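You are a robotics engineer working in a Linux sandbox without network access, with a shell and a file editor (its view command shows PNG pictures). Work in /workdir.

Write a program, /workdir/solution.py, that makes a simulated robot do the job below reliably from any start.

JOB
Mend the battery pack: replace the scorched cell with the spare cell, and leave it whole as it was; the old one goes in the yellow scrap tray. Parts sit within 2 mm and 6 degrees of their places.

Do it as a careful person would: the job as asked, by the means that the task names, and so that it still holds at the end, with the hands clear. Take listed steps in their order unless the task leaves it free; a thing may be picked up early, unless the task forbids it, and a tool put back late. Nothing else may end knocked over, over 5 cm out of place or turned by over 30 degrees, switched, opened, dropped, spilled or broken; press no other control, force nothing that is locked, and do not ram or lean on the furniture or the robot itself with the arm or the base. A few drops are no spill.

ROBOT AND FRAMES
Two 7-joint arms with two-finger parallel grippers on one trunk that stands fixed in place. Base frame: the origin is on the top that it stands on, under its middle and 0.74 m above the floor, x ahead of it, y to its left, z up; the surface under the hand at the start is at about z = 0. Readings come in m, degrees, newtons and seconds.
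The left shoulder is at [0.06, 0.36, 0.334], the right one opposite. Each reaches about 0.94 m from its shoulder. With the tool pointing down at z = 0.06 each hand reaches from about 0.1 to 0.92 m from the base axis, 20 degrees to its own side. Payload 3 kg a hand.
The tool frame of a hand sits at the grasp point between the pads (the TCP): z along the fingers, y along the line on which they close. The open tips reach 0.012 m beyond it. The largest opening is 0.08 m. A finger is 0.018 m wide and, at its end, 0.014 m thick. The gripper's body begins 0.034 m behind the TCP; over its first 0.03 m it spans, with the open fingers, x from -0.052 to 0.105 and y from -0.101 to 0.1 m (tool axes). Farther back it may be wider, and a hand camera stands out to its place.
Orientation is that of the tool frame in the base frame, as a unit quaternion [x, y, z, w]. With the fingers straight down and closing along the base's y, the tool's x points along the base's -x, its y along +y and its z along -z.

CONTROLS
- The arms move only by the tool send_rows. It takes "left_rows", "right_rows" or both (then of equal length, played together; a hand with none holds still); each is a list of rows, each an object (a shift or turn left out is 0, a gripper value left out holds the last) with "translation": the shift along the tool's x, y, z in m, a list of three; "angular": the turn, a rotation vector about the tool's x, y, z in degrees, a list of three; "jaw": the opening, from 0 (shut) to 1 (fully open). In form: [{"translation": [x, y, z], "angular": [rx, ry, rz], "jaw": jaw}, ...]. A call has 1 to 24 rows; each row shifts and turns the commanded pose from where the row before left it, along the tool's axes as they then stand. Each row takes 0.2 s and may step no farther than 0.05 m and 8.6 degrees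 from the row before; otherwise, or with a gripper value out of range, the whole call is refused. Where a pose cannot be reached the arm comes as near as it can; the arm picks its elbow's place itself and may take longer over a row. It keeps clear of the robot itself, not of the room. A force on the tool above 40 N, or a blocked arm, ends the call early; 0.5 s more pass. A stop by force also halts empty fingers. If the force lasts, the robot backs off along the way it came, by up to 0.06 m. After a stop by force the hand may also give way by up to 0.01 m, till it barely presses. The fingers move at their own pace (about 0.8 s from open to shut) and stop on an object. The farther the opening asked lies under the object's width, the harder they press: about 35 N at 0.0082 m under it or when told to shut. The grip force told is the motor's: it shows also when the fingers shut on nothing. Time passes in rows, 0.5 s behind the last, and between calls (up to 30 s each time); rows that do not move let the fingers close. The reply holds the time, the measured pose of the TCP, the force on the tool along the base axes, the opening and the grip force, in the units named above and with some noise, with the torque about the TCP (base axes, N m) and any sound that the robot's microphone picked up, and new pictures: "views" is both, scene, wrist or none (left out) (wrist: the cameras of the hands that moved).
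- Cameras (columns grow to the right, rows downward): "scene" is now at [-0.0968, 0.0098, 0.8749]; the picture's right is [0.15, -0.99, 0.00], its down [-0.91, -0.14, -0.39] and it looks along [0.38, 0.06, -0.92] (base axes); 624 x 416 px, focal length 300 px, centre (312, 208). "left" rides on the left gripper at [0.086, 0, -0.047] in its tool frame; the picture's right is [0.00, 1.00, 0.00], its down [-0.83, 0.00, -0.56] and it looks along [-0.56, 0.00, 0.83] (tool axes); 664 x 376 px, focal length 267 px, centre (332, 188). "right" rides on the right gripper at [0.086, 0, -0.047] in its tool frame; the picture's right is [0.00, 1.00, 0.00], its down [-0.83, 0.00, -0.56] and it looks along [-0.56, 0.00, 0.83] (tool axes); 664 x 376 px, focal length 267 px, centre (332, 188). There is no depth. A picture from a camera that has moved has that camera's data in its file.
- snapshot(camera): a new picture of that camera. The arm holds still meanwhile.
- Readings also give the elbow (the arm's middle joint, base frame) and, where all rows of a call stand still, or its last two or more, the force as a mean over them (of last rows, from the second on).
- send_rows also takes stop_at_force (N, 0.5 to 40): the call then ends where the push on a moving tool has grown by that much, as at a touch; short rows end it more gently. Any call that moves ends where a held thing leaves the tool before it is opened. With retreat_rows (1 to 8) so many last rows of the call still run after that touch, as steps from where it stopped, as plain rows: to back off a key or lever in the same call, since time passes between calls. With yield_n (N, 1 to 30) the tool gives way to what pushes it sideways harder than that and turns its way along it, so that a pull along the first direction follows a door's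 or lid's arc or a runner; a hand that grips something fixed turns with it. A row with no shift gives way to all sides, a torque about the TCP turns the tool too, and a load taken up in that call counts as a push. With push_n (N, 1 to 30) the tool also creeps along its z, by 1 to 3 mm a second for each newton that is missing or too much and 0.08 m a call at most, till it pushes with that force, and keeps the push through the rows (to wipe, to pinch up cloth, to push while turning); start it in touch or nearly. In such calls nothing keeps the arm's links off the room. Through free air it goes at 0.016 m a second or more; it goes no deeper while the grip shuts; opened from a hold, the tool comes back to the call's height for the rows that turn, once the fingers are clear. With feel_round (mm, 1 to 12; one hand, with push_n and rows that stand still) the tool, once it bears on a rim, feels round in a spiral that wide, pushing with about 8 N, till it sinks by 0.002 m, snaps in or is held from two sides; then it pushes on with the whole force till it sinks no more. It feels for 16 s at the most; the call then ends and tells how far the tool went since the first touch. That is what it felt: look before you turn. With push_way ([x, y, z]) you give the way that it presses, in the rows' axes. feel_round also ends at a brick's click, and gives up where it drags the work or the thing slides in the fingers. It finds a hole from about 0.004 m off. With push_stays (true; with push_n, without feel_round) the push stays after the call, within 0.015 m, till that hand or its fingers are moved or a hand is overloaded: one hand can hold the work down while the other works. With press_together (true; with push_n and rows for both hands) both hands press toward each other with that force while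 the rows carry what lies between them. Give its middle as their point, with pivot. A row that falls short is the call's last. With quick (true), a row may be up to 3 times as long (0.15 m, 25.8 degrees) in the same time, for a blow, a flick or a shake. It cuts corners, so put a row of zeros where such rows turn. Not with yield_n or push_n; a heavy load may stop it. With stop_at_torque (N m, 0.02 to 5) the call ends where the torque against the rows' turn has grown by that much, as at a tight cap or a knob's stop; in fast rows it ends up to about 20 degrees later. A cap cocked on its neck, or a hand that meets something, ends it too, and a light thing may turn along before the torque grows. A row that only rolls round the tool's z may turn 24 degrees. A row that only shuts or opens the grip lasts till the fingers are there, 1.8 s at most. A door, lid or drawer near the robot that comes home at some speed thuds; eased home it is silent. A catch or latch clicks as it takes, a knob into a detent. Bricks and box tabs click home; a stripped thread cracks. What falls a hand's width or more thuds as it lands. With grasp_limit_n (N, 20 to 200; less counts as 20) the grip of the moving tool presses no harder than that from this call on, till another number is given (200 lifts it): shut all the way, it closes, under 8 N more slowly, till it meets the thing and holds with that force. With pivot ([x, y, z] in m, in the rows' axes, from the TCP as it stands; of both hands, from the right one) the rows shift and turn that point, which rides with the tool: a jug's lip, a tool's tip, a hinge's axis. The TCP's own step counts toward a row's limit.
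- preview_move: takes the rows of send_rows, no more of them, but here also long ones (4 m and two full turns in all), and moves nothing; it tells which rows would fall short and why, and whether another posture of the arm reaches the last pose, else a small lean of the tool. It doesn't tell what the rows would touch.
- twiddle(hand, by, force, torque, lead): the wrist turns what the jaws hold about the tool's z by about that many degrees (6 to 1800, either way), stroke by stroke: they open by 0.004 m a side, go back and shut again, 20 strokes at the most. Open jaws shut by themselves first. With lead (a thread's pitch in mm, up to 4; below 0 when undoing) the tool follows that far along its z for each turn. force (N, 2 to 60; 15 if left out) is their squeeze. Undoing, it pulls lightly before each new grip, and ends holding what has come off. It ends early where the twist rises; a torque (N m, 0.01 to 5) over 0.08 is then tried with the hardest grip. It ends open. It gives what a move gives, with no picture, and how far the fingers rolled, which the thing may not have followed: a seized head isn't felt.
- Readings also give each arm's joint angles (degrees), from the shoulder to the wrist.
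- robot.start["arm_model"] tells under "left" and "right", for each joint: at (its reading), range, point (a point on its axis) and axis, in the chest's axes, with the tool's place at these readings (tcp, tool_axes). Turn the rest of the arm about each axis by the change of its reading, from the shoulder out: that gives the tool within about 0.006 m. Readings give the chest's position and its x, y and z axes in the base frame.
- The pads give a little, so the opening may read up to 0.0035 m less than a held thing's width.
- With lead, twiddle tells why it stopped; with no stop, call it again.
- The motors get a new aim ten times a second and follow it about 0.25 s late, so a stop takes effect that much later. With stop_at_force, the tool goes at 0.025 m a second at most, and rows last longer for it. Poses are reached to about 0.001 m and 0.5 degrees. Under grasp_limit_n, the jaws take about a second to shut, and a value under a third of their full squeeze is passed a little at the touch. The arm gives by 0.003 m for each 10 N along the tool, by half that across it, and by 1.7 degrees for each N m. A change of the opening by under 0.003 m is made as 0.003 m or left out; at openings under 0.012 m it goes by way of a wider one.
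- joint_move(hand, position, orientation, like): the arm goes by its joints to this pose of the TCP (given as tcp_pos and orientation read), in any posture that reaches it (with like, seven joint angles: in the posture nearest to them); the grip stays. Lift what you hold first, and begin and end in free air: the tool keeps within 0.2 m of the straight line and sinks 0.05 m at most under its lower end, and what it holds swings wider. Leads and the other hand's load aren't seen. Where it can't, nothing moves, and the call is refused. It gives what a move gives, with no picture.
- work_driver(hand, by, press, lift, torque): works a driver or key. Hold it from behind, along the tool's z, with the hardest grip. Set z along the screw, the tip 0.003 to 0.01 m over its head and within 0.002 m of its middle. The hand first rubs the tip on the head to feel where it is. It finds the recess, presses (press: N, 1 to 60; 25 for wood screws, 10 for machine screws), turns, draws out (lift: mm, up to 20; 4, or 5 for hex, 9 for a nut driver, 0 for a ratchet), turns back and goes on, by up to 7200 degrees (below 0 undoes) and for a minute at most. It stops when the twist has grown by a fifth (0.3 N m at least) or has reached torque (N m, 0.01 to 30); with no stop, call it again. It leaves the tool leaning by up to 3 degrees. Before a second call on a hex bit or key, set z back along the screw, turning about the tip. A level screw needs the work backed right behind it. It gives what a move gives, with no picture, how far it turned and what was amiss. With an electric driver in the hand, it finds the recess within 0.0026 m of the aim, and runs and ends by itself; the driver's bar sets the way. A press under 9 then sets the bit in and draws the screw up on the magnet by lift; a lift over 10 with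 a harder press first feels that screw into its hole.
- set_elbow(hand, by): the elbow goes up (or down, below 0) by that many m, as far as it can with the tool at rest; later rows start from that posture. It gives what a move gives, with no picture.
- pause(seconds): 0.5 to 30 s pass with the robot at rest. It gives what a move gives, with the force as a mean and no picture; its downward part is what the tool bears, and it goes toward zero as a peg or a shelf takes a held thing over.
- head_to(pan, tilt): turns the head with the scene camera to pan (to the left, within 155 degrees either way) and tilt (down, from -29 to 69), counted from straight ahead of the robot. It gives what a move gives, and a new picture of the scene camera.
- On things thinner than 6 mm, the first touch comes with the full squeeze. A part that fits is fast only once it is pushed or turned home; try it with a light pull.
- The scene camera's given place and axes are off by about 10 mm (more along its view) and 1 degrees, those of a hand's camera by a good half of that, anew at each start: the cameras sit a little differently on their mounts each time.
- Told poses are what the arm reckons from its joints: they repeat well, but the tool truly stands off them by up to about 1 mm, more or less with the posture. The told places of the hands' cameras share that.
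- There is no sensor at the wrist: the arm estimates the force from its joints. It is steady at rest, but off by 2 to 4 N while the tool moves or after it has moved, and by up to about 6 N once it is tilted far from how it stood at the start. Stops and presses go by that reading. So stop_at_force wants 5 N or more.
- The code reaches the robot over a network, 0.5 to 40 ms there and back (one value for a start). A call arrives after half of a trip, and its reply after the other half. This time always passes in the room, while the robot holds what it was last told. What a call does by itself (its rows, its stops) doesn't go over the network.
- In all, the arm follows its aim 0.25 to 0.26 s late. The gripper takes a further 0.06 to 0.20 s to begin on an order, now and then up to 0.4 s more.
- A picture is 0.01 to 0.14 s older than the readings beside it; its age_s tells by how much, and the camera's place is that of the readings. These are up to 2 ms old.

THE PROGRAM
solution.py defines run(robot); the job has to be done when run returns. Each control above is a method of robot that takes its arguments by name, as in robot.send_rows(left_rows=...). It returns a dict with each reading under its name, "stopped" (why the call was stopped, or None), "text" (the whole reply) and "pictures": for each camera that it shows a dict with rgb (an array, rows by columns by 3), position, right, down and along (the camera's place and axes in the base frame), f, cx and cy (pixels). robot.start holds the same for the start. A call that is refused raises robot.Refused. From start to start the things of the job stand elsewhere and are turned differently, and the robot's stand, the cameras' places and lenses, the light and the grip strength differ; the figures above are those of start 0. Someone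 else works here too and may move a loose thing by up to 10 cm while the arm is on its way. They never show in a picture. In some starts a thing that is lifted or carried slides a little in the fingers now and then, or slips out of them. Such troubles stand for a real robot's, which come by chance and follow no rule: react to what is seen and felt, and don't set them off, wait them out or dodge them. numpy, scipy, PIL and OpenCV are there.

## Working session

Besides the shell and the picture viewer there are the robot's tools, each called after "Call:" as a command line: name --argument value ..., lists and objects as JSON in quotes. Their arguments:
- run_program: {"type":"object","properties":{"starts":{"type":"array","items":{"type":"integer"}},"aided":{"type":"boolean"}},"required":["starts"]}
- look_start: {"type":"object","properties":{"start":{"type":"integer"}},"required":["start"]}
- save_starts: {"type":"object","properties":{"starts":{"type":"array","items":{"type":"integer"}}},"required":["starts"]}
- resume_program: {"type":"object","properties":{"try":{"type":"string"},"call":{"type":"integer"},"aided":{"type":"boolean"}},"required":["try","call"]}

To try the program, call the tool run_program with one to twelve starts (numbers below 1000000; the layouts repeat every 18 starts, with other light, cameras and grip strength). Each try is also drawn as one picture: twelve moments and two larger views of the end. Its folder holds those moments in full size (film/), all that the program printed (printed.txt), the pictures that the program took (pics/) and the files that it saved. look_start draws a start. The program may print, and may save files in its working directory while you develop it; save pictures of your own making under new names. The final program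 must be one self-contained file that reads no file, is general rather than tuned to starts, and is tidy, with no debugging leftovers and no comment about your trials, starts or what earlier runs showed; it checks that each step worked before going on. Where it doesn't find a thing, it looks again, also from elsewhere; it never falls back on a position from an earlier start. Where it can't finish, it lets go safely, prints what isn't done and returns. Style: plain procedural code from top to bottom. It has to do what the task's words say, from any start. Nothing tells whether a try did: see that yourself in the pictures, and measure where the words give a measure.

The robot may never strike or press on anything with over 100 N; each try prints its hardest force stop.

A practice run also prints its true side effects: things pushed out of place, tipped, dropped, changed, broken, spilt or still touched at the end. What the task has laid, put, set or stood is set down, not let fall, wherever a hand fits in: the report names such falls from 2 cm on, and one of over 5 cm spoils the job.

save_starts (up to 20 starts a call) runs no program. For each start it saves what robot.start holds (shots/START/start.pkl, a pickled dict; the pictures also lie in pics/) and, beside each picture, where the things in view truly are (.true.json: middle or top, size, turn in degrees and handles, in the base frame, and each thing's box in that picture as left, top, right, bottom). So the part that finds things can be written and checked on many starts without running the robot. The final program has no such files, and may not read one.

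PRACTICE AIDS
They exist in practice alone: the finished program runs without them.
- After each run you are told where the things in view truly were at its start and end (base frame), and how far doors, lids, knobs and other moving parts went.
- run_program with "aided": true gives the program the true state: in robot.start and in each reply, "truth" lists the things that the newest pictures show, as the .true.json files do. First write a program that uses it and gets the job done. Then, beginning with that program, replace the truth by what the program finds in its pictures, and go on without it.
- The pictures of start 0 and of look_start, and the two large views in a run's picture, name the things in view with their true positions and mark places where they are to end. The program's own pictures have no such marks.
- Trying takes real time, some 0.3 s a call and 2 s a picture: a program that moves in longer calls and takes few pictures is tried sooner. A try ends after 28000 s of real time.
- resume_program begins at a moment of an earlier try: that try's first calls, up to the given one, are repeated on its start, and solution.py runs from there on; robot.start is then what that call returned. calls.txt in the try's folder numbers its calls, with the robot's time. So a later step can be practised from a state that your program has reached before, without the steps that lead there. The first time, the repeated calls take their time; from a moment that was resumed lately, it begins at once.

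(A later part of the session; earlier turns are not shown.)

```bash
cd /workdir/src; ls; wc -l a_head.py b_arm.py c_move.py d_plan.py e_see.py e_look.py f_job.py z_debug.py z_drop.py; cat build.sh; cat a_head.py b_arm.py c_move.py
```

```text
a_head.py
b_arm.py
build.sh
c_move.py
d_plan.py
e_look.py
e_see.py
e_stub.py
ed.py
f_job.py
old
par.sh
t.sh
t_b.py
t_c.py
t_cal.py
t_cv.py
t_data.py
t_h.py
t_ih.py
t_l.py
t_m.py
t_o.py
t_park.py
t_plan.py
t_r.py
t_reach.py
t_reach2.py
t_res.py
t_w.py
t_x.py
t_y.py
t_z.py
x_play.py
x_pull.py
x_set.py
x_yplay.py
z_debug.py
z_drop.py
   87 a_head.py
  131 b_arm.py
  197 c_move.py
  201 d_plan.py
  334 e_see.py
  226 e_look.py
  425 f_job.py
  171 z_debug.py
   53 z_drop.py
 1825 total
#!/bin/bash
# build.sh [extra files]
cd /workdir/src; cat a_head.py b_arm.py c_move.py d_plan.py e_see.py e_look.py f_job.py "$@" > ../solution.py; python3 -m py_compile ../solution.py
"""Mend the battery pack: cover off, board off, swap the scorched cell, board and cover back on."""
import contextlib
import re

import cv2
import numpy as np
from scipy import ndimage
from scipy.optimize import least_squares
from scipy.sparse.csgraph import dijkstra
from scipy.spatial import ConvexHull
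from scipy.spatial.transform import Rotation

HANDS = ("left", "right")
OTHER = {"left": "right", "right": "left"}
UP = np.array([0.0, 0.0, 1.0])
state = {}


class Trouble(Exception):
    """A step that did not work."""


# ---------------------------------------------------------------- geometry

def rot_z(degrees):
    c, s = np.cos(np.radians(degrees)), np.sin(np.radians(degrees))
    o = np.zeros_like(c)
    return np.stack([c, -s, o, s, c, o, o, o, o + 1], -1).reshape(np.shape(c) + (3, 3))


def rot_y(degrees):
    c, s = np.cos(np.radians(degrees)), np.sin(np.radians(degrees))
    o = np.zeros_like(c)
    return np.stack([c, o, s, o, o + 1, o, -s, o, c], -1).reshape(np.shape(c) + (3, 3))


def frame(position, axes):
    T = np.eye(4)
    T[:3, :3], T[:3, 3] = axes, position
    return T


def flat(x, y, z, yaw):
    """The frame of a thing that lies level."""
    return frame([x, y, z], rot_z(yaw))


def shift(x=0.0, y=0.0, z=0.0):
    return frame([x, y, z], np.eye(3))


def twist(vector):
    """A frame from a shift and a rotation vector."""
    return frame(vector[:3], Rotation.from_rotvec(vector[3:6]).as_matrix())


def inverse(T):
    return frame(-T[:3, :3].T @ T[:3, 3], T[:3, :3].T)


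def apply(T, points):
    return np.asarray(points) @ T[:3, :3].T + T[:3, 3]


def yaw_of(T):
    return np.degrees(np.arctan2(T[1, 1], T[0, 1])) - 90.0


def wrap(degrees):
    return (degrees + 180.0) % 360.0 - 180.0


def difference(A, B):
    """Distance (m) and angle (degrees) between two frames."""
    turn = Rotation.from_matrix(A[:3, :3].T @ B[:3, :3]).magnitude()
    return np.linalg.norm(A[:3, 3] - B[:3, 3]), np.degrees(turn)


def downward(x, y, z, heading, lean=0.0):
    """A tool frame with the fingers down; the hand camera looks towards heading."""
    return frame([x, y, z], rot_z(heading) @ rot_y(180.0 - lean))


def at_height(T, z):
    return shift(z=z - T[2, 3]) @ T


# ---------------------------------------------------------------- the arms' shape and reach
# The right arm is modelled; the left one is its mirror image.

MIRROR = {"right": np.array([1.0, 1.0, 1.0]), "left": np.array([1.0, -1.0, 1.0])}
SHOULDER = np.array([0.06, -0.36, 0.334])
UPPER_ARM = np.array([0.0825, 0.0, 0.316])
FOREARM = np.array([-0.0825, 0.0, 0.384])
WRIST = np.array([-0.088, 0.0, 0.207])
LIMITS = np.array([[-164, 164], [-99, 99], [-164, 164], [6, 174], [-164, 164], [-33, 179], [-203, 113]])
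SWIVELS = np.concatenate([np.arange(-4, 4.1, 0.5), np.arange(6, 51, 2.0), -np.arange(6, 51, 2.0)])
LINK_BALLS = [np.array(balls) for balls in (
    [(0, -0.065, 0, 0.062), (0, 0.065, 0, 0.062), (0, 0.03, -0.08, 0.065), (0, -0.03, -0.08, 0.06)],
    [(0, 0, 0.08, 0.07), (0, 0, 0.15, 0.062), (0.015, 0, 0.22, 0.066)],
    [(0, 0.055, 0, 0.06), (0, -0.055, 0, 0.06), (-0.05, 0, 0.06, 0.066), (-0.0825, 0, 0.13, 0.06),
     (-0.0825, 0, 0.19, 0.06)],
    [(0, 0.05, -0.15, 0.05), (0, 0.085, -0.1, 0.04), (0, 0.088, -0.05, 0.042), (0, 0.08, 0, 0.05)],
    [(0, 0.005, 0, 0.056), (-0.045, 0, 0, 0.056), (-0.088, 0, -0.04, 0.047), (-0.088, 0, 0.01, 0.049),
     (-0.088, 0, 0.06, 0.049)],
    [(0, -0.075, -0.066, 0.035), (0, -0.04, -0.066, 0.035), (0, 0.04, -0.066, 0.035), (0, 0.075, -0.066, 0.035),
     (0, 0, -0.115, 0.049), (-0.022, 0, -0.062, 0.033), (0.045, 0, -0.075, 0.02), (0.09, 0, -0.056, 0.022),
     (0, -0.035, -0.01, 0.022), (0, 0.035, -0.01, 0.022)])]
RADII = np.concatenate([balls[:, 3] for balls in LINK_BALLS])
LINK = np.concatenate([[i] * len(balls) for i, balls in enumerate(LINK_BALLS)])
FIXED_BALLS = np.array(
    [(0.06, side * 0.36, z, r) for side in (1, -1) for z, r in ((0.03, 0.11), (0.1, 0.104), (0.18, 0.1))]
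    + [(-0.02, side * y, 0.04, 0.075) for side in (1, -1) for y in (0.33, 0.39)]
    + [(0, 0, 0.02, 0.056), (0, 0, 0.07, 0.04), (0.05, 0.012, 0.098, 0.024), (0.05, -0.012, 0.098, 0.024),
       (0.015, 0, 0.1, 0.034)]
    + [(-0.18 * (z - 0.11), 0, z, 0.024) for z in np.arange(0.14, 0.85, 0.035)])
WALLS = np.array([0.72, 0.61])
NEIGHBOUR = np.array([0.4, -0.47, 0.28])
LEAFLET_HALF_WIDTH, LEAFLET_HEIGHT, LEAFLET_SLOPE = 0.21, 0.265, np.radians(62.0)
PARKED = np.array([20.0, -25.0, -24.0, 124.0, -10.0, 79.0, -2.0])


def link_frames(q):
    q = np.asarray(q, float)
    r1 = rot_z(q[..., 0])
    r3 = r1 @ rot_y(q[..., 1]) @ rot_z(q[..., 2])
    r4 = r3 @ rot_y(q[..., 3])
    r5 = r4 @ rot_z(q[..., 4])
    r6 = r5 @ rot_y(q[..., 5])
    elbow = SHOULDER + r3 @ UPPER_ARM
    wrist = elbow + r4 @ FOREARM
    shoulder = np.broadcast_to(SHOULDER, elbow.shape)
    return [(shoulder, r1), (shoulder, r3), (elbow, r4), (wrist, r5), (wrist, r6),
            (wrist + r6 @ WRIST, r6 @ rot_z(q[..., 6]))]


def tool_at(hand, q):
    position, axes = link_frames(q)[-1]
    m = MIRROR[hand]
    return frame(position * m, axes * m * m[:, None])


def arm_balls(hand, q):
    balls = [p[..., None, :] + b[:, :3] @ np.swapaxes(axes, -1, -2) for (p, axes), b in zip(link_frames(q), LINK_BALLS)]
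    return np.concatenate(balls, -2) * MIRROR[hand]


def postures(hand, T, rises=(0.0,)):
    """Sets of joint angles, the most natural first, that reach the tool frame raised by each of the rises."""
    m = MIRROR[hand]
    position, axes = T[:3, 3] * m, T[:3, :3] * m * m[:, None]
    out = position - WRIST[2] * axes[:, 2] - SHOULDER
    middle = wrap(np.degrees(np.arctan2(out[1], out[0])) - yaw_of(axes) + 45.0) - 45.0
    q7 = middle + SWIVELS[:, None] + np.zeros(len(rises))
    r6 = axes @ rot_z(-q7)
    reach = position + np.outer(rises, UP) - r6 @ WRIST - SHOULDER
    a, b = np.linalg.norm(UPPER_ARM), np.linalg.norm(FOREARM)
    bend = ((reach ** 2).sum(-1) - a * a - b * b) / (2 * a * b)
    q4 = np.degrees(np.arccos(np.clip(bend, -1, 1)) + np.arctan2(UPPER_ARM[0], UPPER_ARM[2])
                    - np.arctan2(FOREARM[0], FOREARM[2]))
    x4, _, z4 = np.moveaxis(rot_y(-q4) @ UPPER_ARM + FOREARM, -1, 0)
    x6, y6, z6 = np.einsum("nkji,nkj->ink", r6, reach)
    q5 = np.degrees(np.arcsin(np.clip(-y6 / x4, -1, 1)))
    q6 = wrap(np.degrees(np.arctan2(x4 * np.cos(np.radians(q5)), z4) - np.arctan2(x6, z6)))
    r3 = r6 @ rot_y(-q6) @ rot_z(-q5) @ rot_y(-q4)
    sign = np.where(r3[..., 2, 0] <= 0, 1.0, -1.0)
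    q2 = sign * np.degrees(np.arccos(np.clip(r3[..., 2, 2], -1, 1)))
    q1 = np.degrees(np.arctan2(sign * r3[..., 1, 2], sign * r3[..., 0, 2]))
    q3 = np.degrees(np.arctan2(sign * r3[..., 2, 1], -sign * r3[..., 2, 0]))
    q = np.stack([q1, q2, q3, q4, q5, q6, q7], -1)
    spare = np.minimum(q - LIMITS[:, 0], LIMITS[:, 1] - q)
    good = ((abs(bend) < 0.97) & (abs(q5) < 45) & (abs(q3) < np.maximum(45, 70 - 2 * abs(q2)))
            & (spare.min(-1) > 4) & (q4 + 0.15 * abs(q5) < 170)).all(-1)
    awkward = ((q3 / 30) ** 2 + (q5 / 30) ** 2 + (np.clip(7 - spare, 0, None) ** 2).sum(-1) / 4).sum(-1)
    return q[good][np.argsort(awkward[good])]


def ball_gap(A, a_radii, B, b_radii):
    distance = np.linalg.norm(A[..., :, None, :] - B[..., None, :, :], axis=-1)
    return (distance - a_radii[:, None] - b_radii).min((-1, -2))


def room_gap(balls, radii):
    """Gap to the leaflet's stand, the walls and the robot's fixed parts."""
    beside = np.linalg.norm(np.clip((balls - NEIGHBOUR) * [-1, 1, 1], 0, None), axis=-1)
    gap = np.minimum((WALLS - balls[..., :2]).min(-1), beside)
    if state.get("leaflet") is not None:
        x, y, z = np.moveaxis(apply(inverse(state["leaflet"]), balls), -1, 0)
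        face = z * np.cos(LEAFLET_SLOPE) - y * np.sin(LEAFLET_SLOPE)
        outside = np.maximum(face, np.maximum(abs(x) - LEAFLET_HALF_WIDTH, z - LEAFLET_HEIGHT))
        gap = np.minimum(gap, outside - (0.003 if len(state["calibrated"]) == 2 else 0.018))
    return np.minimum((gap - radii).min(-1), ball_gap(balls, radii, FIXED_BALLS[:, :3], FIXED_BALLS[:, 3]))


def clearance(hand, q, other_q=PARKED, load=()):
    """The least gap round the arm at these joint angles; load is from where to where along x a held thing reaches."""
    balls = arm_balls(hand, q)
    outer, radii = balls[..., LINK >= 2, :], RADII[LINK >= 2]
    far, far_radii = balls[..., LINK >= 4, :], RADII[LINK >= 4]
    if load:
        position, axes = link_frames(q)[-1]
        line = np.outer(np.linspace(*load, 7), [1, 0, 0]) + [0, 0, 0.008]
        held = (position[..., None, :] + line @ np.swapaxes(axes, -1, -2)) * MIRROR[hand]
        outer, radii = np.concatenate([outer, held], -2), np.append(radii, [0.022] * 7)
    gap = np.minimum(room_gap(outer, radii), ball_gap(outer, radii, arm_balls(OTHER[hand], other_q), RADII))
    return np.minimum(gap, ball_gap(far, far_radii, balls[..., LINK <= 1, :], RADII[LINK <= 1]) + 0.01)


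def posture(hand, T, rises=(0.0,), other_q=PARKED, load=(), margin=None):
    """The most natural of the postures that keep clear of everything, or None."""
    q = postures(hand, T, rises)
    for some in (q[:1], q[1::3]):
        if len(some):
            clear = clearance(hand, some, other_q, load).min(-1) > (margin or state["margin"])
            if clear.any():
                return some[clear][0]
    return None


# ---------------------------------------------------------------- moving

def call(name, **arguments):
    reply = getattr(state["robot"], name)(**arguments)
    if "left_tcp_pos" in reply:
        state["reply"] = reply
    for sound in re.findall("pop|snap", " ".join(re.findall("heard.*", reply["text"]))):
        state["latched"] = sound == "snap"
    return reply


def reading(hand, name):
    return np.array(state["reply"][hand + "_" + name], float)


def tool(hand):
    return frame(reading(hand, "tcp_pos"), Rotation.from_quat(reading(hand, "orientation")).as_matrix())


def joints(hand):
    return reading(hand, "joint angles")


def follow(hand, goal, shares, opening=None, **options):
    """Moves the tool along a line in rows of these shares. Tells whether it ran through without a stop."""
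    start = state["aim"][hand]
    way = goal[:3, 3] - start[:3, 3]
    turn = Rotation.from_matrix(start[:3, :3].T @ goal[:3, :3]).as_rotvec()
    rows, done = [], 0.0
    for share in np.array(shares) / np.sum(shares):
        axes = start[:3, :3] @ Rotation.from_rotvec(turn * done).as_matrix()
        rows.append({"translation": (axes.T @ way * share).tolist(), "angular": np.degrees(turn * share).tolist()})
        if opening is not None:
            rows[-1]["jaw"] = opening / 0.08
        done += share
    reply = call("send_rows", **{hand + "_rows": rows}, **options)
    short = bool(reply["stopped"]) or "out of reach" in reply["text"]
    state["aim"][hand] = tool(hand) if short else goal
    return not short


def straight(hand, goal, step=0.015, opening=None, **options):
    distance, angle = difference(state["aim"][hand], goal)
    return follow(hand, goal, [1] * int(np.clip(np.ceil(max(distance / step, angle / 4)), 1, 24)), opening, **options)


def settle(hand, goal):
    """Moves the tool along a line, and makes sure that it is there."""
    straight(hand, goal, 0.01)
    distance, angle = difference(tool(hand), goal)
    if state["reply"]["stopped"] or distance > 0.003 or angle > 2:
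        raise Trouble("the %s hand does not reach its place" % hand)


def feel(hand, goal, force=7.0, step=0.002):
    """Moves the tool, ever more slowly, till it is at the goal or touches. Returns how far from the goal it is then.

    The force reading is unsteady in motion, so an early stop counts as a touch only when it comes again."""
    for _ in range(2):
        way = max(difference(state["aim"][hand], goal)[0] - 0.002, 0.0005)
        count = min(int(np.ceil(way / step)), 21)
        if follow(hand, goal, [way / count] * count + [0.001, 0.0005, 0.0005], stop_at_force=force):
            return 0.0
        if difference(tool(hand), goal)[0] < 0.002:
            break
    return difference(tool(hand), goal)[0]


def rise(hand, z, step=0.01):
    height = z - tool(hand)[2, 3]
    return height < 0.002 or straight(hand, shift(z=height) @ state["aim"][hand], step)


def set_opening(hand, opening, **options):
    call("send_rows", **{hand + "_rows": [{"jaw": min(opening / 0.08, 1.0)}]}, **options)
    return float(reading(hand, "width"))


def legs(hand, start, end, load, depth=0):
    """Splits a move by the joints until the tool keeps its height on each leg."""
    A, B, M = tool_at(hand, start), tool_at(hand, end), tool_at(hand, (start + end) / 2)
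    low, high = sorted((A[2, 3], B[2, 3]))
    if depth > 2 or (M[2, 3] > min(low, 0.1) - 0.004 and (not load or M[2, 3] < high + 0.008)):
        return [end]
    middle = postures(hand, at_height(M, (low + high) / 2))[:, 0]
    if not len(middle):
        return [end]
    middle = middle[np.argmin(np.linalg.norm(middle - (start + end) / 2, axis=1))]
    return legs(hand, start, middle, load, depth + 1) + legs(hand, middle, end, load, depth + 1)


def clear_legs(hand, start, end, other_q, load, wish):
    """The legs of a direct move, or None where it comes too near something or sags."""
    path = [start] + legs(hand, start, end, load)
    fine = np.vstack([np.linspace(p, q, 4 + int(abs(q - p).max() / 3)) for p, q in zip(path, path[1:])])
    z = link_frames(fine)[-1][0][:, 2]
    gap = clearance(hand, fine, other_q, load)
    gone = np.cumsum(np.append(0, abs(np.diff(fine, axis=0)).max(1)))
    need = np.minimum(wish, np.minimum(gap[0] + wish * gone / 60, gap[-1] + wish * (gone[-1] - gone) / 60) - 0.003)
    return path[1:] if z.min() > min(z[0], z[-1], 0.1) - 0.007 and (gap > need).all() else None


def waypoints(hand, start, end, other_q, load):
    """Postures in open space round the way from start to end."""
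    chance, found = state["chance"], []
    A, B = tool_at(hand, start), tool_at(hand, end)
    for _ in range(300):
        place, turn = np.clip(chance.uniform(-0.5, 1.5, 2), 0, 1)
        x, y = A[:2, 3] + place * (B[:2, 3] - A[:2, 3]) + chance.normal(0, 0.08, 2)
        low = max(min(A[2, 3], B[2, 3]), 0.055)
        z = max(low, chance.choice([low, low, low, 0.15, 0.25, 0.36]))
        heading = yaw_of(tool_at(hand, start + turn * (end - start)))
        q = posture(hand, downward(x, y, z, heading), other_q=other_q, load=load, margin=0.03)
        if q is not None:
            found.append(q[0])
    return found


def route(hand, start, end, other_q, load):
    """Joint angles to pass through on a clear way from start to end, or None."""
    path = clear_legs(hand, start, end, other_q, load, 0.02)
    if path is not None:
        return path
    nodes = np.array([start, end] + waypoints(hand, start, end, other_q, load))
    places = link_frames(nodes)[-1][0]
    for wish in (0.02, 0.006):
        cost = 0.1 + np.linalg.norm(places[:, None] - places, axis=-1) + abs(nodes[:, None] - nodes).max(-1) / 400
        cost += 5 * bool(load) * (places[:, 2] - places[:, 2].min())
        checked = {}
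        while len(checked) < 400:
            length, before = dijkstra(cost, indices=0, return_predecessors=True)
            if np.isinf(length[1]):
                break
            chain = [1]
            while chain[0]:
                chain.insert(0, before[chain[0]])
            for edge in zip(chain, chain[1:]):
                if edge not in checked:
                    checked[edge] = clear_legs(hand, nodes[edge[0]], nodes[edge[1]], other_q, load, wish)
                if checked[edge] is None:
                    cost[edge] = np.inf
                    break
            else:
                return [q for edge in zip(chain, chain[1:]) for q in checked[edge]]
    return None


def swing(hand, q, goal):
    """One leg of a move by the joints. Where that is refused, the tool goes by rows."""
    try:
        call("joint_move", hand=hand, position=goal[:3, 3].tolist(),
             orientation=Rotation.from_matrix(goal[:3, :3]).as_quat().tolist(), like=q.tolist())
        state["aim"][hand] = tool(hand) if state["reply"]["stopped"] else goal
    except state["robot"].Refused:
        for between in np.linspace(joints(hand), q, 2 + int(abs(q - joints(hand)).max() / 25))[1:-1]:
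            if not straight(hand, tool_at(hand, between)):
                break
        else:
            straight(hand, goal)
    if state["reply"]["stopped"] or difference(tool(hand), goal)[0] > 0.01:
        raise Trouble("the %s arm did not get through (%s)" % (hand, state["reply"]["stopped"]))


def go_to_joints(hand, end, goal, load=()):
    for _ in range(3):
        path = route(hand, joints(hand), end, joints(OTHER[hand]), load)
        if path is not None:
            for q in path[:-1]:
                swing(hand, q, tool_at(hand, q))
            return swing(hand, end, goal)
    raise Trouble("there is no clear way for the %s hand" % hand)


def park(hand):
    if abs(joints(hand) - PARKED).max() > 15:
        rise(hand, 0.07)
        go_to_joints(hand, PARKED, tool_at(hand, PARKED))


def travel(hand, goal, drop=0.0, load=(), alone=True):
    """Takes the tool through free air to the goal, in a posture that can then go down by drop."""
    if alone:
        park(OTHER[hand])
    for margin in MARGINS + (0.001,):
        end = posture(hand, goal, (0.0, -drop), joints(OTHER[hand]), load, margin)
        if end is not None:
            break
    else:
        raise Trouble("the %s hand cannot reach its next place" % hand)
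    distance, angle = difference(tool(hand), goal)
    if distance > 0.1 or angle > 5 or abs(joints(hand) - end[0]).max() > 25:
        go_to_joints(hand, end[0], goal, load)
    elif not straight(hand, goal):
        if state["reply"]["stopped"]:
            raise Trouble("the %s arm did not get through (%s)" % (hand, state["reply"]["stopped"]))
        go_to_joints(hand, end[0], goal, load)
```

```bash
cd /workdir/src; cat f_job.py
```

```text
# ---------------------------------------------------------------- handling

PARTS = ("cover", "board", "spare", "scorched")
OVER_THE_WALLS = 0.0208
OVER_THE_PACK = 0.048
PRESS_LIMIT = 34.0
ATTEMPTS = 16


def holds(hand):
    return -0.0035 < float(reading(hand, "width")) - state["width"] < 0.0015


def check_hold(hand, name):
    if state["held"].get(hand) == "pack" and "cover" in state["inside"] and not state["latched"]:
        state["at"]["pack"] = tool(hand) @ state["in hand"]
        note_held(hand, "cover")
        state["at"]["pack"] = levelled("pack", state["at"]["pack"], 0.0)
        raise Trouble("the pack has come off its cover")
    if not holds(hand):
        raise Trouble("the %s is not in the %s hand" % (name, hand))


def hover(hand, name, grip, z=HOVER, alone=True):
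    """Takes a hand above a thing, and returns a picture in which that is still where it was."""
    grasp = where(name) @ grip
    travel(hand, at_height(grasp, z), z - grasp[2, 3], alone=alone)
    shot = picture(hand)
    measure(name, shot, 0.015)
    return shot


def take_hold(hand, name, grip, z=HOVER, alone=True):
    state["width"] = width_of(name, grip)
    set_opening(hand, state["width"] + 2 * np.clip(finger_room(name, where(name), grip) - 0.016, 0.003, 0.008))
    hover(hand, name, grip, z, alone)
    above = max(OVER_THE_PACK, (where(name) @ grip)[2, 3] + 0.012)
    settle(hand, at_height(where(name) @ grip, above))
    if (look_again(name, picture(hand)) or 0) > 0.006:
        raise Trouble("the %s has moved" % name)
    grasp = where(name) @ grip
    if where(name)[2, 3] > 0.002:
        grasp = at_height(grasp, max(grasp[2, 3], OVER_THE_WALLS))
    settle(hand, at_height(grasp, above))
    if feel(hand, grasp, 8.0, 0.003) > 0.002:
        raise Trouble("the %s hand met something over the %s" % (hand, name))
    set_opening(hand, 0.0)
    check_hold(hand, name)


def note_held(hand, name):
    state["in hand"] = inverse(tool(hand)) @ where(name)
    state["at"][name] = where(name)
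    state["inside"].pop(name, None)
    state["astray"].discard(name)
    state["held"][hand] = name


def note_inside(name):
    del state["at"][name]
    state["inside"][name] = seat_of(name)


def lift(hand, name):
    """Lifts the held thing till all of it is at carrying height. A long one is looked at, since it may hang askew."""
    for _ in range(3):
        lack = CARRY - apply(tool(hand) @ state["in hand"], corners(name))[:, 2].min()
        if lack < 0.003:
            return
        if not rise(hand, tool(hand)[2, 3] + lack, 0.005):
            raise Trouble("the %s could not be lifted (%s)" % (name, state["reply"]["stopped"]))
        check_hold(hand, name)
        if name in ("cover", "pack"):
            measure_held(hand, name, without(picture(hand), ()))


def pick(hand, name, grip):
    state["trying"] = kind_of(name, hand, grip)
    take_hold(hand, name, grip)
    note_held(hand, name)
    lift(hand, name)


def carry(hand, name, goal):
    """Carries the held thing to above the tool pose."""
    grip = inverse(state["in hand"])
    travel(hand, lifted(goal, grip), CARRY + grip[2, 3] - goal[2, 3], load_of(name, grip))
    check_hold(hand, name)


def carry_and_look(hand, name, goal, exact=False):
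    """Carries the held thing, and looks how it sits in the fingers then. Returns the picture."""
    carry(hand, name, goal)
    shot = picture(hand)
    if not measure_held(hand, name, without(shot, ())) and exact:
        raise Trouble("it cannot be seen how the %s sits in the fingers" % name)
    return shot


def let_go(hand, name):
    T = tool(hand) @ state["in hand"]
    del state["held"][hand]
    set_opening(hand, state["width"] + 0.014)
    rise(hand, HOVER)
    return T


def set_down(hand, name, goal):
    carry_and_look(hand, name, goal @ inverse(state["in hand"]))
    grasp = goal @ inverse(state["in hand"])
    grasp = at_height(grasp, max(grasp[2, 3], goal[2, 3] + 0.013))
    settle(hand, shift(z=CARRY - goal[2, 3]) @ grasp)
    short = feel(hand, grasp, step=0.003)
    check_hold(hand, name)
    if short > 0.005:
        lift(hand, name)
        state["clutter"] = np.vstack([state["clutter"], spread(goal, HALF[name])])
        raise Trouble("the %s met something on the way down" % name)
    state["at"][name] = levelled(name, let_go(hand, name), goal[2, 3])


def put_aside(hand):
    name, grip = state["held"][hand], inverse(state["in hand"])
    near = tool(hand) @ state["in hand"]
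    goal = with_margins(lambda: next((T for T in table_spots(name, near) if can_handle(hand, name, T, grip)), None),
                        "there is no free place for the %s" % name)
    set_down(hand, name, goal)


def lead_cover_in(hand, place):
    """Dips one end of the cover between the pack's end blocks, pushes it against its block and lays the other end in."""
    end = np.sign(inverse(state["in hand"])[0, 0]) * -1
    poses = [state["at"]["pack"] @ frame((end * along, 0, z), rot_y(end * pitch)) @ inverse(state["in hand"])
             for along, z, pitch in ((-0.003, CARRY, 3), (-0.003, 0.031, 3), (0.002, 0.031, 3), (0.003, 0.024, 0))]
    settle(hand, poses[0])
    return (all(feel(hand, pose, 8.0) < 0.002 for pose in poses[1:])
            and feel(hand, shift(z=place[2, 3] - 0.024) @ poses[-1]) < 0.004 and press_home(hand))


def lay_in(hand, place):
    """Lowers the held part straight onto its place. Tells whether it got there."""
    grasp = state["at"]["pack"] @ place @ inverse(state["in hand"])
    grasp = at_height(grasp, max(grasp[2, 3], OVER_THE_WALLS))
    settle(hand, shift(z=HEIGHT["pack"] - place[2, 3]) @ grasp)
    return feel(hand, grasp) < 0.002


def put_in(hand, name):
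    """Brings the held part into its place in the pack, and keeps hold of it."""
    side = 1 if apply(inverse(state["at"]["pack"]), tool(hand)[:3, 3])[1] > 0 else -1
    for _ in range(3):
        for _ in range(3):
            view = with_margins(lambda: side_view(hand, name, state["at"]["pack"], inverse(state["in hand"]), side),
                                "the %s hand has no view of the pack" % hand)
            if measure("pack", carry_and_look(hand, name, view, True)) < 0.005:
                break
        carry(hand, name, state["at"]["pack"] @ seat_of(name) @ inverse(state["in hand"]))
        seated = (lead_cover_in if name == "cover" else lay_in)(hand, seat_of(name))
        check_hold(hand, name)
        if seated:
            return
        lift(hand, name)
    raise Trouble("the %s does not go into its place" % name)


def press_home(hand):
    """Presses the cover down, a little harder each time. Tells whether it has snapped in."""
    for _ in range(16):
        force = reading(hand, "force")[2]
        deeper = shift(z=-0.002 if force < 12 else -0.001) @ state["aim"][hand]
        if state["latched"] or force > PRESS_LIMIT or not follow(hand, deeper, [1, 1]):
            break
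    follow(hand, tool(hand), [1, 1, 1])
    return state["latched"]


def move_aside(name, suits=lambda T: True):
    """Takes a thing to a free place on the table that suits."""
    start, exact = where(name), where(name)[2, 3] > 0.002
    hand, grip, goal = with_margins(lambda: plan_move(name, start, filter(suits, table_spots(name, start)), exact=exact),
                                    "no hand can take the %s to a free place" % name, MARGINS[1:])
    pick(hand, name, grip)
    set_down(hand, name, goal)


def plan_to(name, goals, into_pack=False):
    """Plans a thing's move to one of the goals; where no hand can do that at once, it is first laid elsewhere."""
    def plan(start):
        return plan_move(name, start, goals, into_pack, into_pack or start[2, 3] > 0.002)
    for _ in range(2):
        found = with_margins(lambda: plan(where(name)))
        if found is not None:
            return found
        move_aside(name, plan)
    raise Trouble("no hand can take the %s to its place" % name)


def fit(name):
    """Puts a loose part into its place in the pack."""
    if name in state["inside"]:
        return
    make_room()
    hand, grip, _ = plan_to(name, [state["at"]["pack"] @ seat_of(name)], True)
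    pick(hand, name, grip)
    put_in(hand, name)
    released = let_go(hand, name)
    note_inside(name)
    if not sits_right(name, picture(hand)):
        del state["inside"][name]
        state["at"][name] = released
        raise Trouble("the %s does not sit right" % name)


def make_room():
    """Carries the pack to where the hands can work on it, if they cannot where it lies."""
    untouched = "cover" in state["inside"] and not state["made room"]
    state["margin"], start = MARGINS[2 if untouched else 3], state["at"]["pack"]
    if not workable(start):
        state["made room"] = True
        hand, grip, goal = with_margins(lambda: plan_move("pack", start, work_spots(start)),
                                        "there is no place to work on the pack", MARGINS[1:])
        pick(hand, "pack", grip)
        set_down(hand, "pack", goal)


# ---------------------------------------------------------------- the job

def find_all():
    missing = survey()
    if missing:
        raise Trouble("not found: " + ", ".join(missing))


def look_round():
    """find the things"""
    if "home" in state:
        return
    for hand in HANDS:
        rise(hand, 0.34, 0.03)
    for hand in HANDS:
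        park(hand)
    find_all()
    for hand in HANDS[::-1]:
        calibrate(hand)
    find_all()
    state["home"] = where("pack")


def take_cover_off():
    """take the cover off"""
    if "cover" not in state["inside"] or state["scrapped"]:
        return
    make_room()
    holder, hold, pull = with_margins(lambda: plan_pull(state["at"]["pack"]), "the hands cannot both reach the pack",
                                      MARGINS[1:])
    puller = OTHER[holder]
    take_hold(holder, "pack", hold)
    take_hold(puller, "pack", pull, 0.065, False)
    if abs(apply(inverse(where("pack")), tool(holder)[:3, 3])[0]) < 0.1165:
        raise Trouble("the %s hand holds the cover too" % holder)
    on_the_pack, resting = tool(puller), state["aim"][holder]
    follow(holder, shift(z=-0.006) @ resting, [1, 1, 1])
    for _ in range(10):
        if not state["latched"] or -reading(puller, "force")[2] > PRESS_LIMIT:
            break
        follow(puller, shift(z=0.002) @ state["aim"][puller], [1, 1])
    if state["latched"]:
        straight(puller, on_the_pack, 0.003)
    straight(holder, resting, 0.003)
    if state["latched"]:
        raise Trouble("the cover does not come off")
    note_held(puller, "cover")
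    state["in hand"] = inverse(on_the_pack) @ where("cover")
    set_opening(holder, state["width"] + 0.014)
    rise(holder, HOVER)
    park(holder)
    lift(puller, "cover")
    put_aside(puller)


def take_board_off():
    """take the board off"""
    if "board" in state["inside"] and not state["scrapped"]:
        make_room()
        move_aside("board")


def scrap_old_cell():
    """put the scorched cell in the tray"""
    if state["scrapped"]:
        return
    make_room()
    if state["bay"] is None:
        hand, grip = with_margins(lambda: next(iter(holds_for("scorched", where("pack") @ shift(z=CELL_SEAT), True)), None),
                                  "no hand can look into the pack")
        state["trying"] = kind_of("scorched", hand, grip)
        state["bay"] = scorched_bay(hover(hand, "pack", grip))
        state["inside"]["scorched"] = seat_of("scorched")
    hand, grip, goal = plan_to("scorched", tray_spots())
    pick(hand, "scorched", grip)
    for _ in range(4):
        moved = measure("tray", carry_and_look(hand, "scorched", goal @ grip))
        goal = with_margins(lambda: next((T for T in tray_spots() if can_handle(hand, "scorched", T, grip)), None),
                            "the %s hand does not reach the tray" % hand)
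        if moved < 0.015:
            break
    set_down(hand, "scorched", goal)
    if not lies_in_tray(picture(hand)):
        raise Trouble("the scorched cell is not seen in the tray")
    state["scrapped"] = True
    del state["at"]["scorched"]


def put_spare_in():
    """put the spare cell in"""
    fit("spare")


def put_board_on():
    """put the board back"""
    fit("board")


def put_cover_on():
    """snap the cover on"""
    fit("cover")


def put_pack_back():
    """put the pack back in its place"""
    home = state["home"]
    distance, angle = difference(home, where("pack"))
    if distance > 0.04 or angle > 24:
        near = [shift(x, y) @ home for x in (0, 0.012, -0.012, 0.025, -0.025) for y in (0, 0.012, -0.012, 0.025, -0.025)]
        near.sort(key=lambda T: difference(T, home)[0])
        goals = [T for T in near if room(T, HALF["pack"], obstacles("pack")) > 0.006]
        if not goals:
            raise Trouble("the pack's old place is taken")
        hand, grip, goal = plan_to("pack", goals)
        pick(hand, "pack", grip)
        set_down(hand, "pack", goal)
        measure("pack", picture(hand))


def empty_hands():
    for hand in HANDS:
        if hand in state["held"] and not holds(hand):
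            state["at"][state["held"].pop(hand)] = tool(hand) @ state["in hand"]
        if hand not in state["held"]:
            set_opening(hand, max(0.03, float(reading(hand, "width")) + 0.01))
            rise(hand, HOVER)
    for hand in list(state["held"]):
        lift(hand, state["held"][hand])
        put_aside(hand)


def recover():
    """Empties the hands, looks where everything lies, and clears away parts that lie on or against the pack."""
    state["failed"].append(state.pop("trying", None))
    empty_hands()
    if "home" not in state:
        return
    if state["latched"] and "cover" in state["at"]:
        note_inside("cover")
    missing = survey()
    if "tray" in missing or missing == ["pack"]:
        raise Trouble("not found: " + ", ".join(missing))
    for name in [name for name in PARTS if name in state["at"]]:
        if name in missing:
            if not find_astray(name):
                if room(where("pack"), HALF["pack"], [where(name)[:3, 3]]) > 0.03:
                    raise Trouble("not found: " + name)
                state["at"][name] = where("pack") @ seat_of(name)
                if name == "scorched":
                    note_inside(name)
                    continue
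            state["astray"].add(name)
        if name == "scorched" and room(where("tray"), HALF["tray"], [where(name)[:3, 3]]) == 0:
            state["scrapped"] = True
            del state["at"][name]
        elif name in missing or room(where("pack"), HALF["pack"], spread(where(name), HALF[name])) < 0.025:
            move_aside(name)


def withdraw(hand):
    """Takes a hand out of the way. What it still holds is first lowered till it rests, and let go."""
    try:
        if hand in state["held"]:
            feel(hand, at_height(tool(hand), 0.013), step=0.003)
            let_go(hand, state["held"][hand])
        park(hand)
    except (Trouble, state["robot"].Refused) as trouble:
        print("The %s hand stays where it is: %s." % (hand, trouble))


STEPS = (look_round, take_cover_off, take_board_off, scrap_old_cell, put_spare_in, put_board_on, put_cover_on,
         put_pack_back)


def run(robot):
    state.clear()
    state.update({"robot": robot, "reply": robot.start, "latched": True, "chance": np.random.default_rng(0),
                  "margin": MARGINS[0], "mount": {hand: np.eye(4) for hand in HANDS}, "calibrated": set(),
                  "at": {}, "inside": {name: seat_of(name) for name in ("cover", "board")}, "held": {}, "astray": set(),
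                  "failed": [], "bay": None, "scrapped": False, "made room": False})
    state["aim"] = {hand: tool(hand) for hand in HANDS}
    done = 0
    for attempt in range(ATTEMPTS):
        try:
            if attempt:
                recover()
            for done, step in enumerate(STEPS):
                step()
            print("The pack is mended.")
            break
        except (Trouble, robot.Refused) as trouble:
            print("While about to %s: %s." % (STEPS[done].__doc__, trouble))
    else:
        print("Not done: %s." % "; ".join(step.__doc__ for step in STEPS[done:]))
        with contextlib.suppress(Trouble, robot.Refused):
            empty_hands()
    for hand in HANDS:
        withdraw(hand)
```

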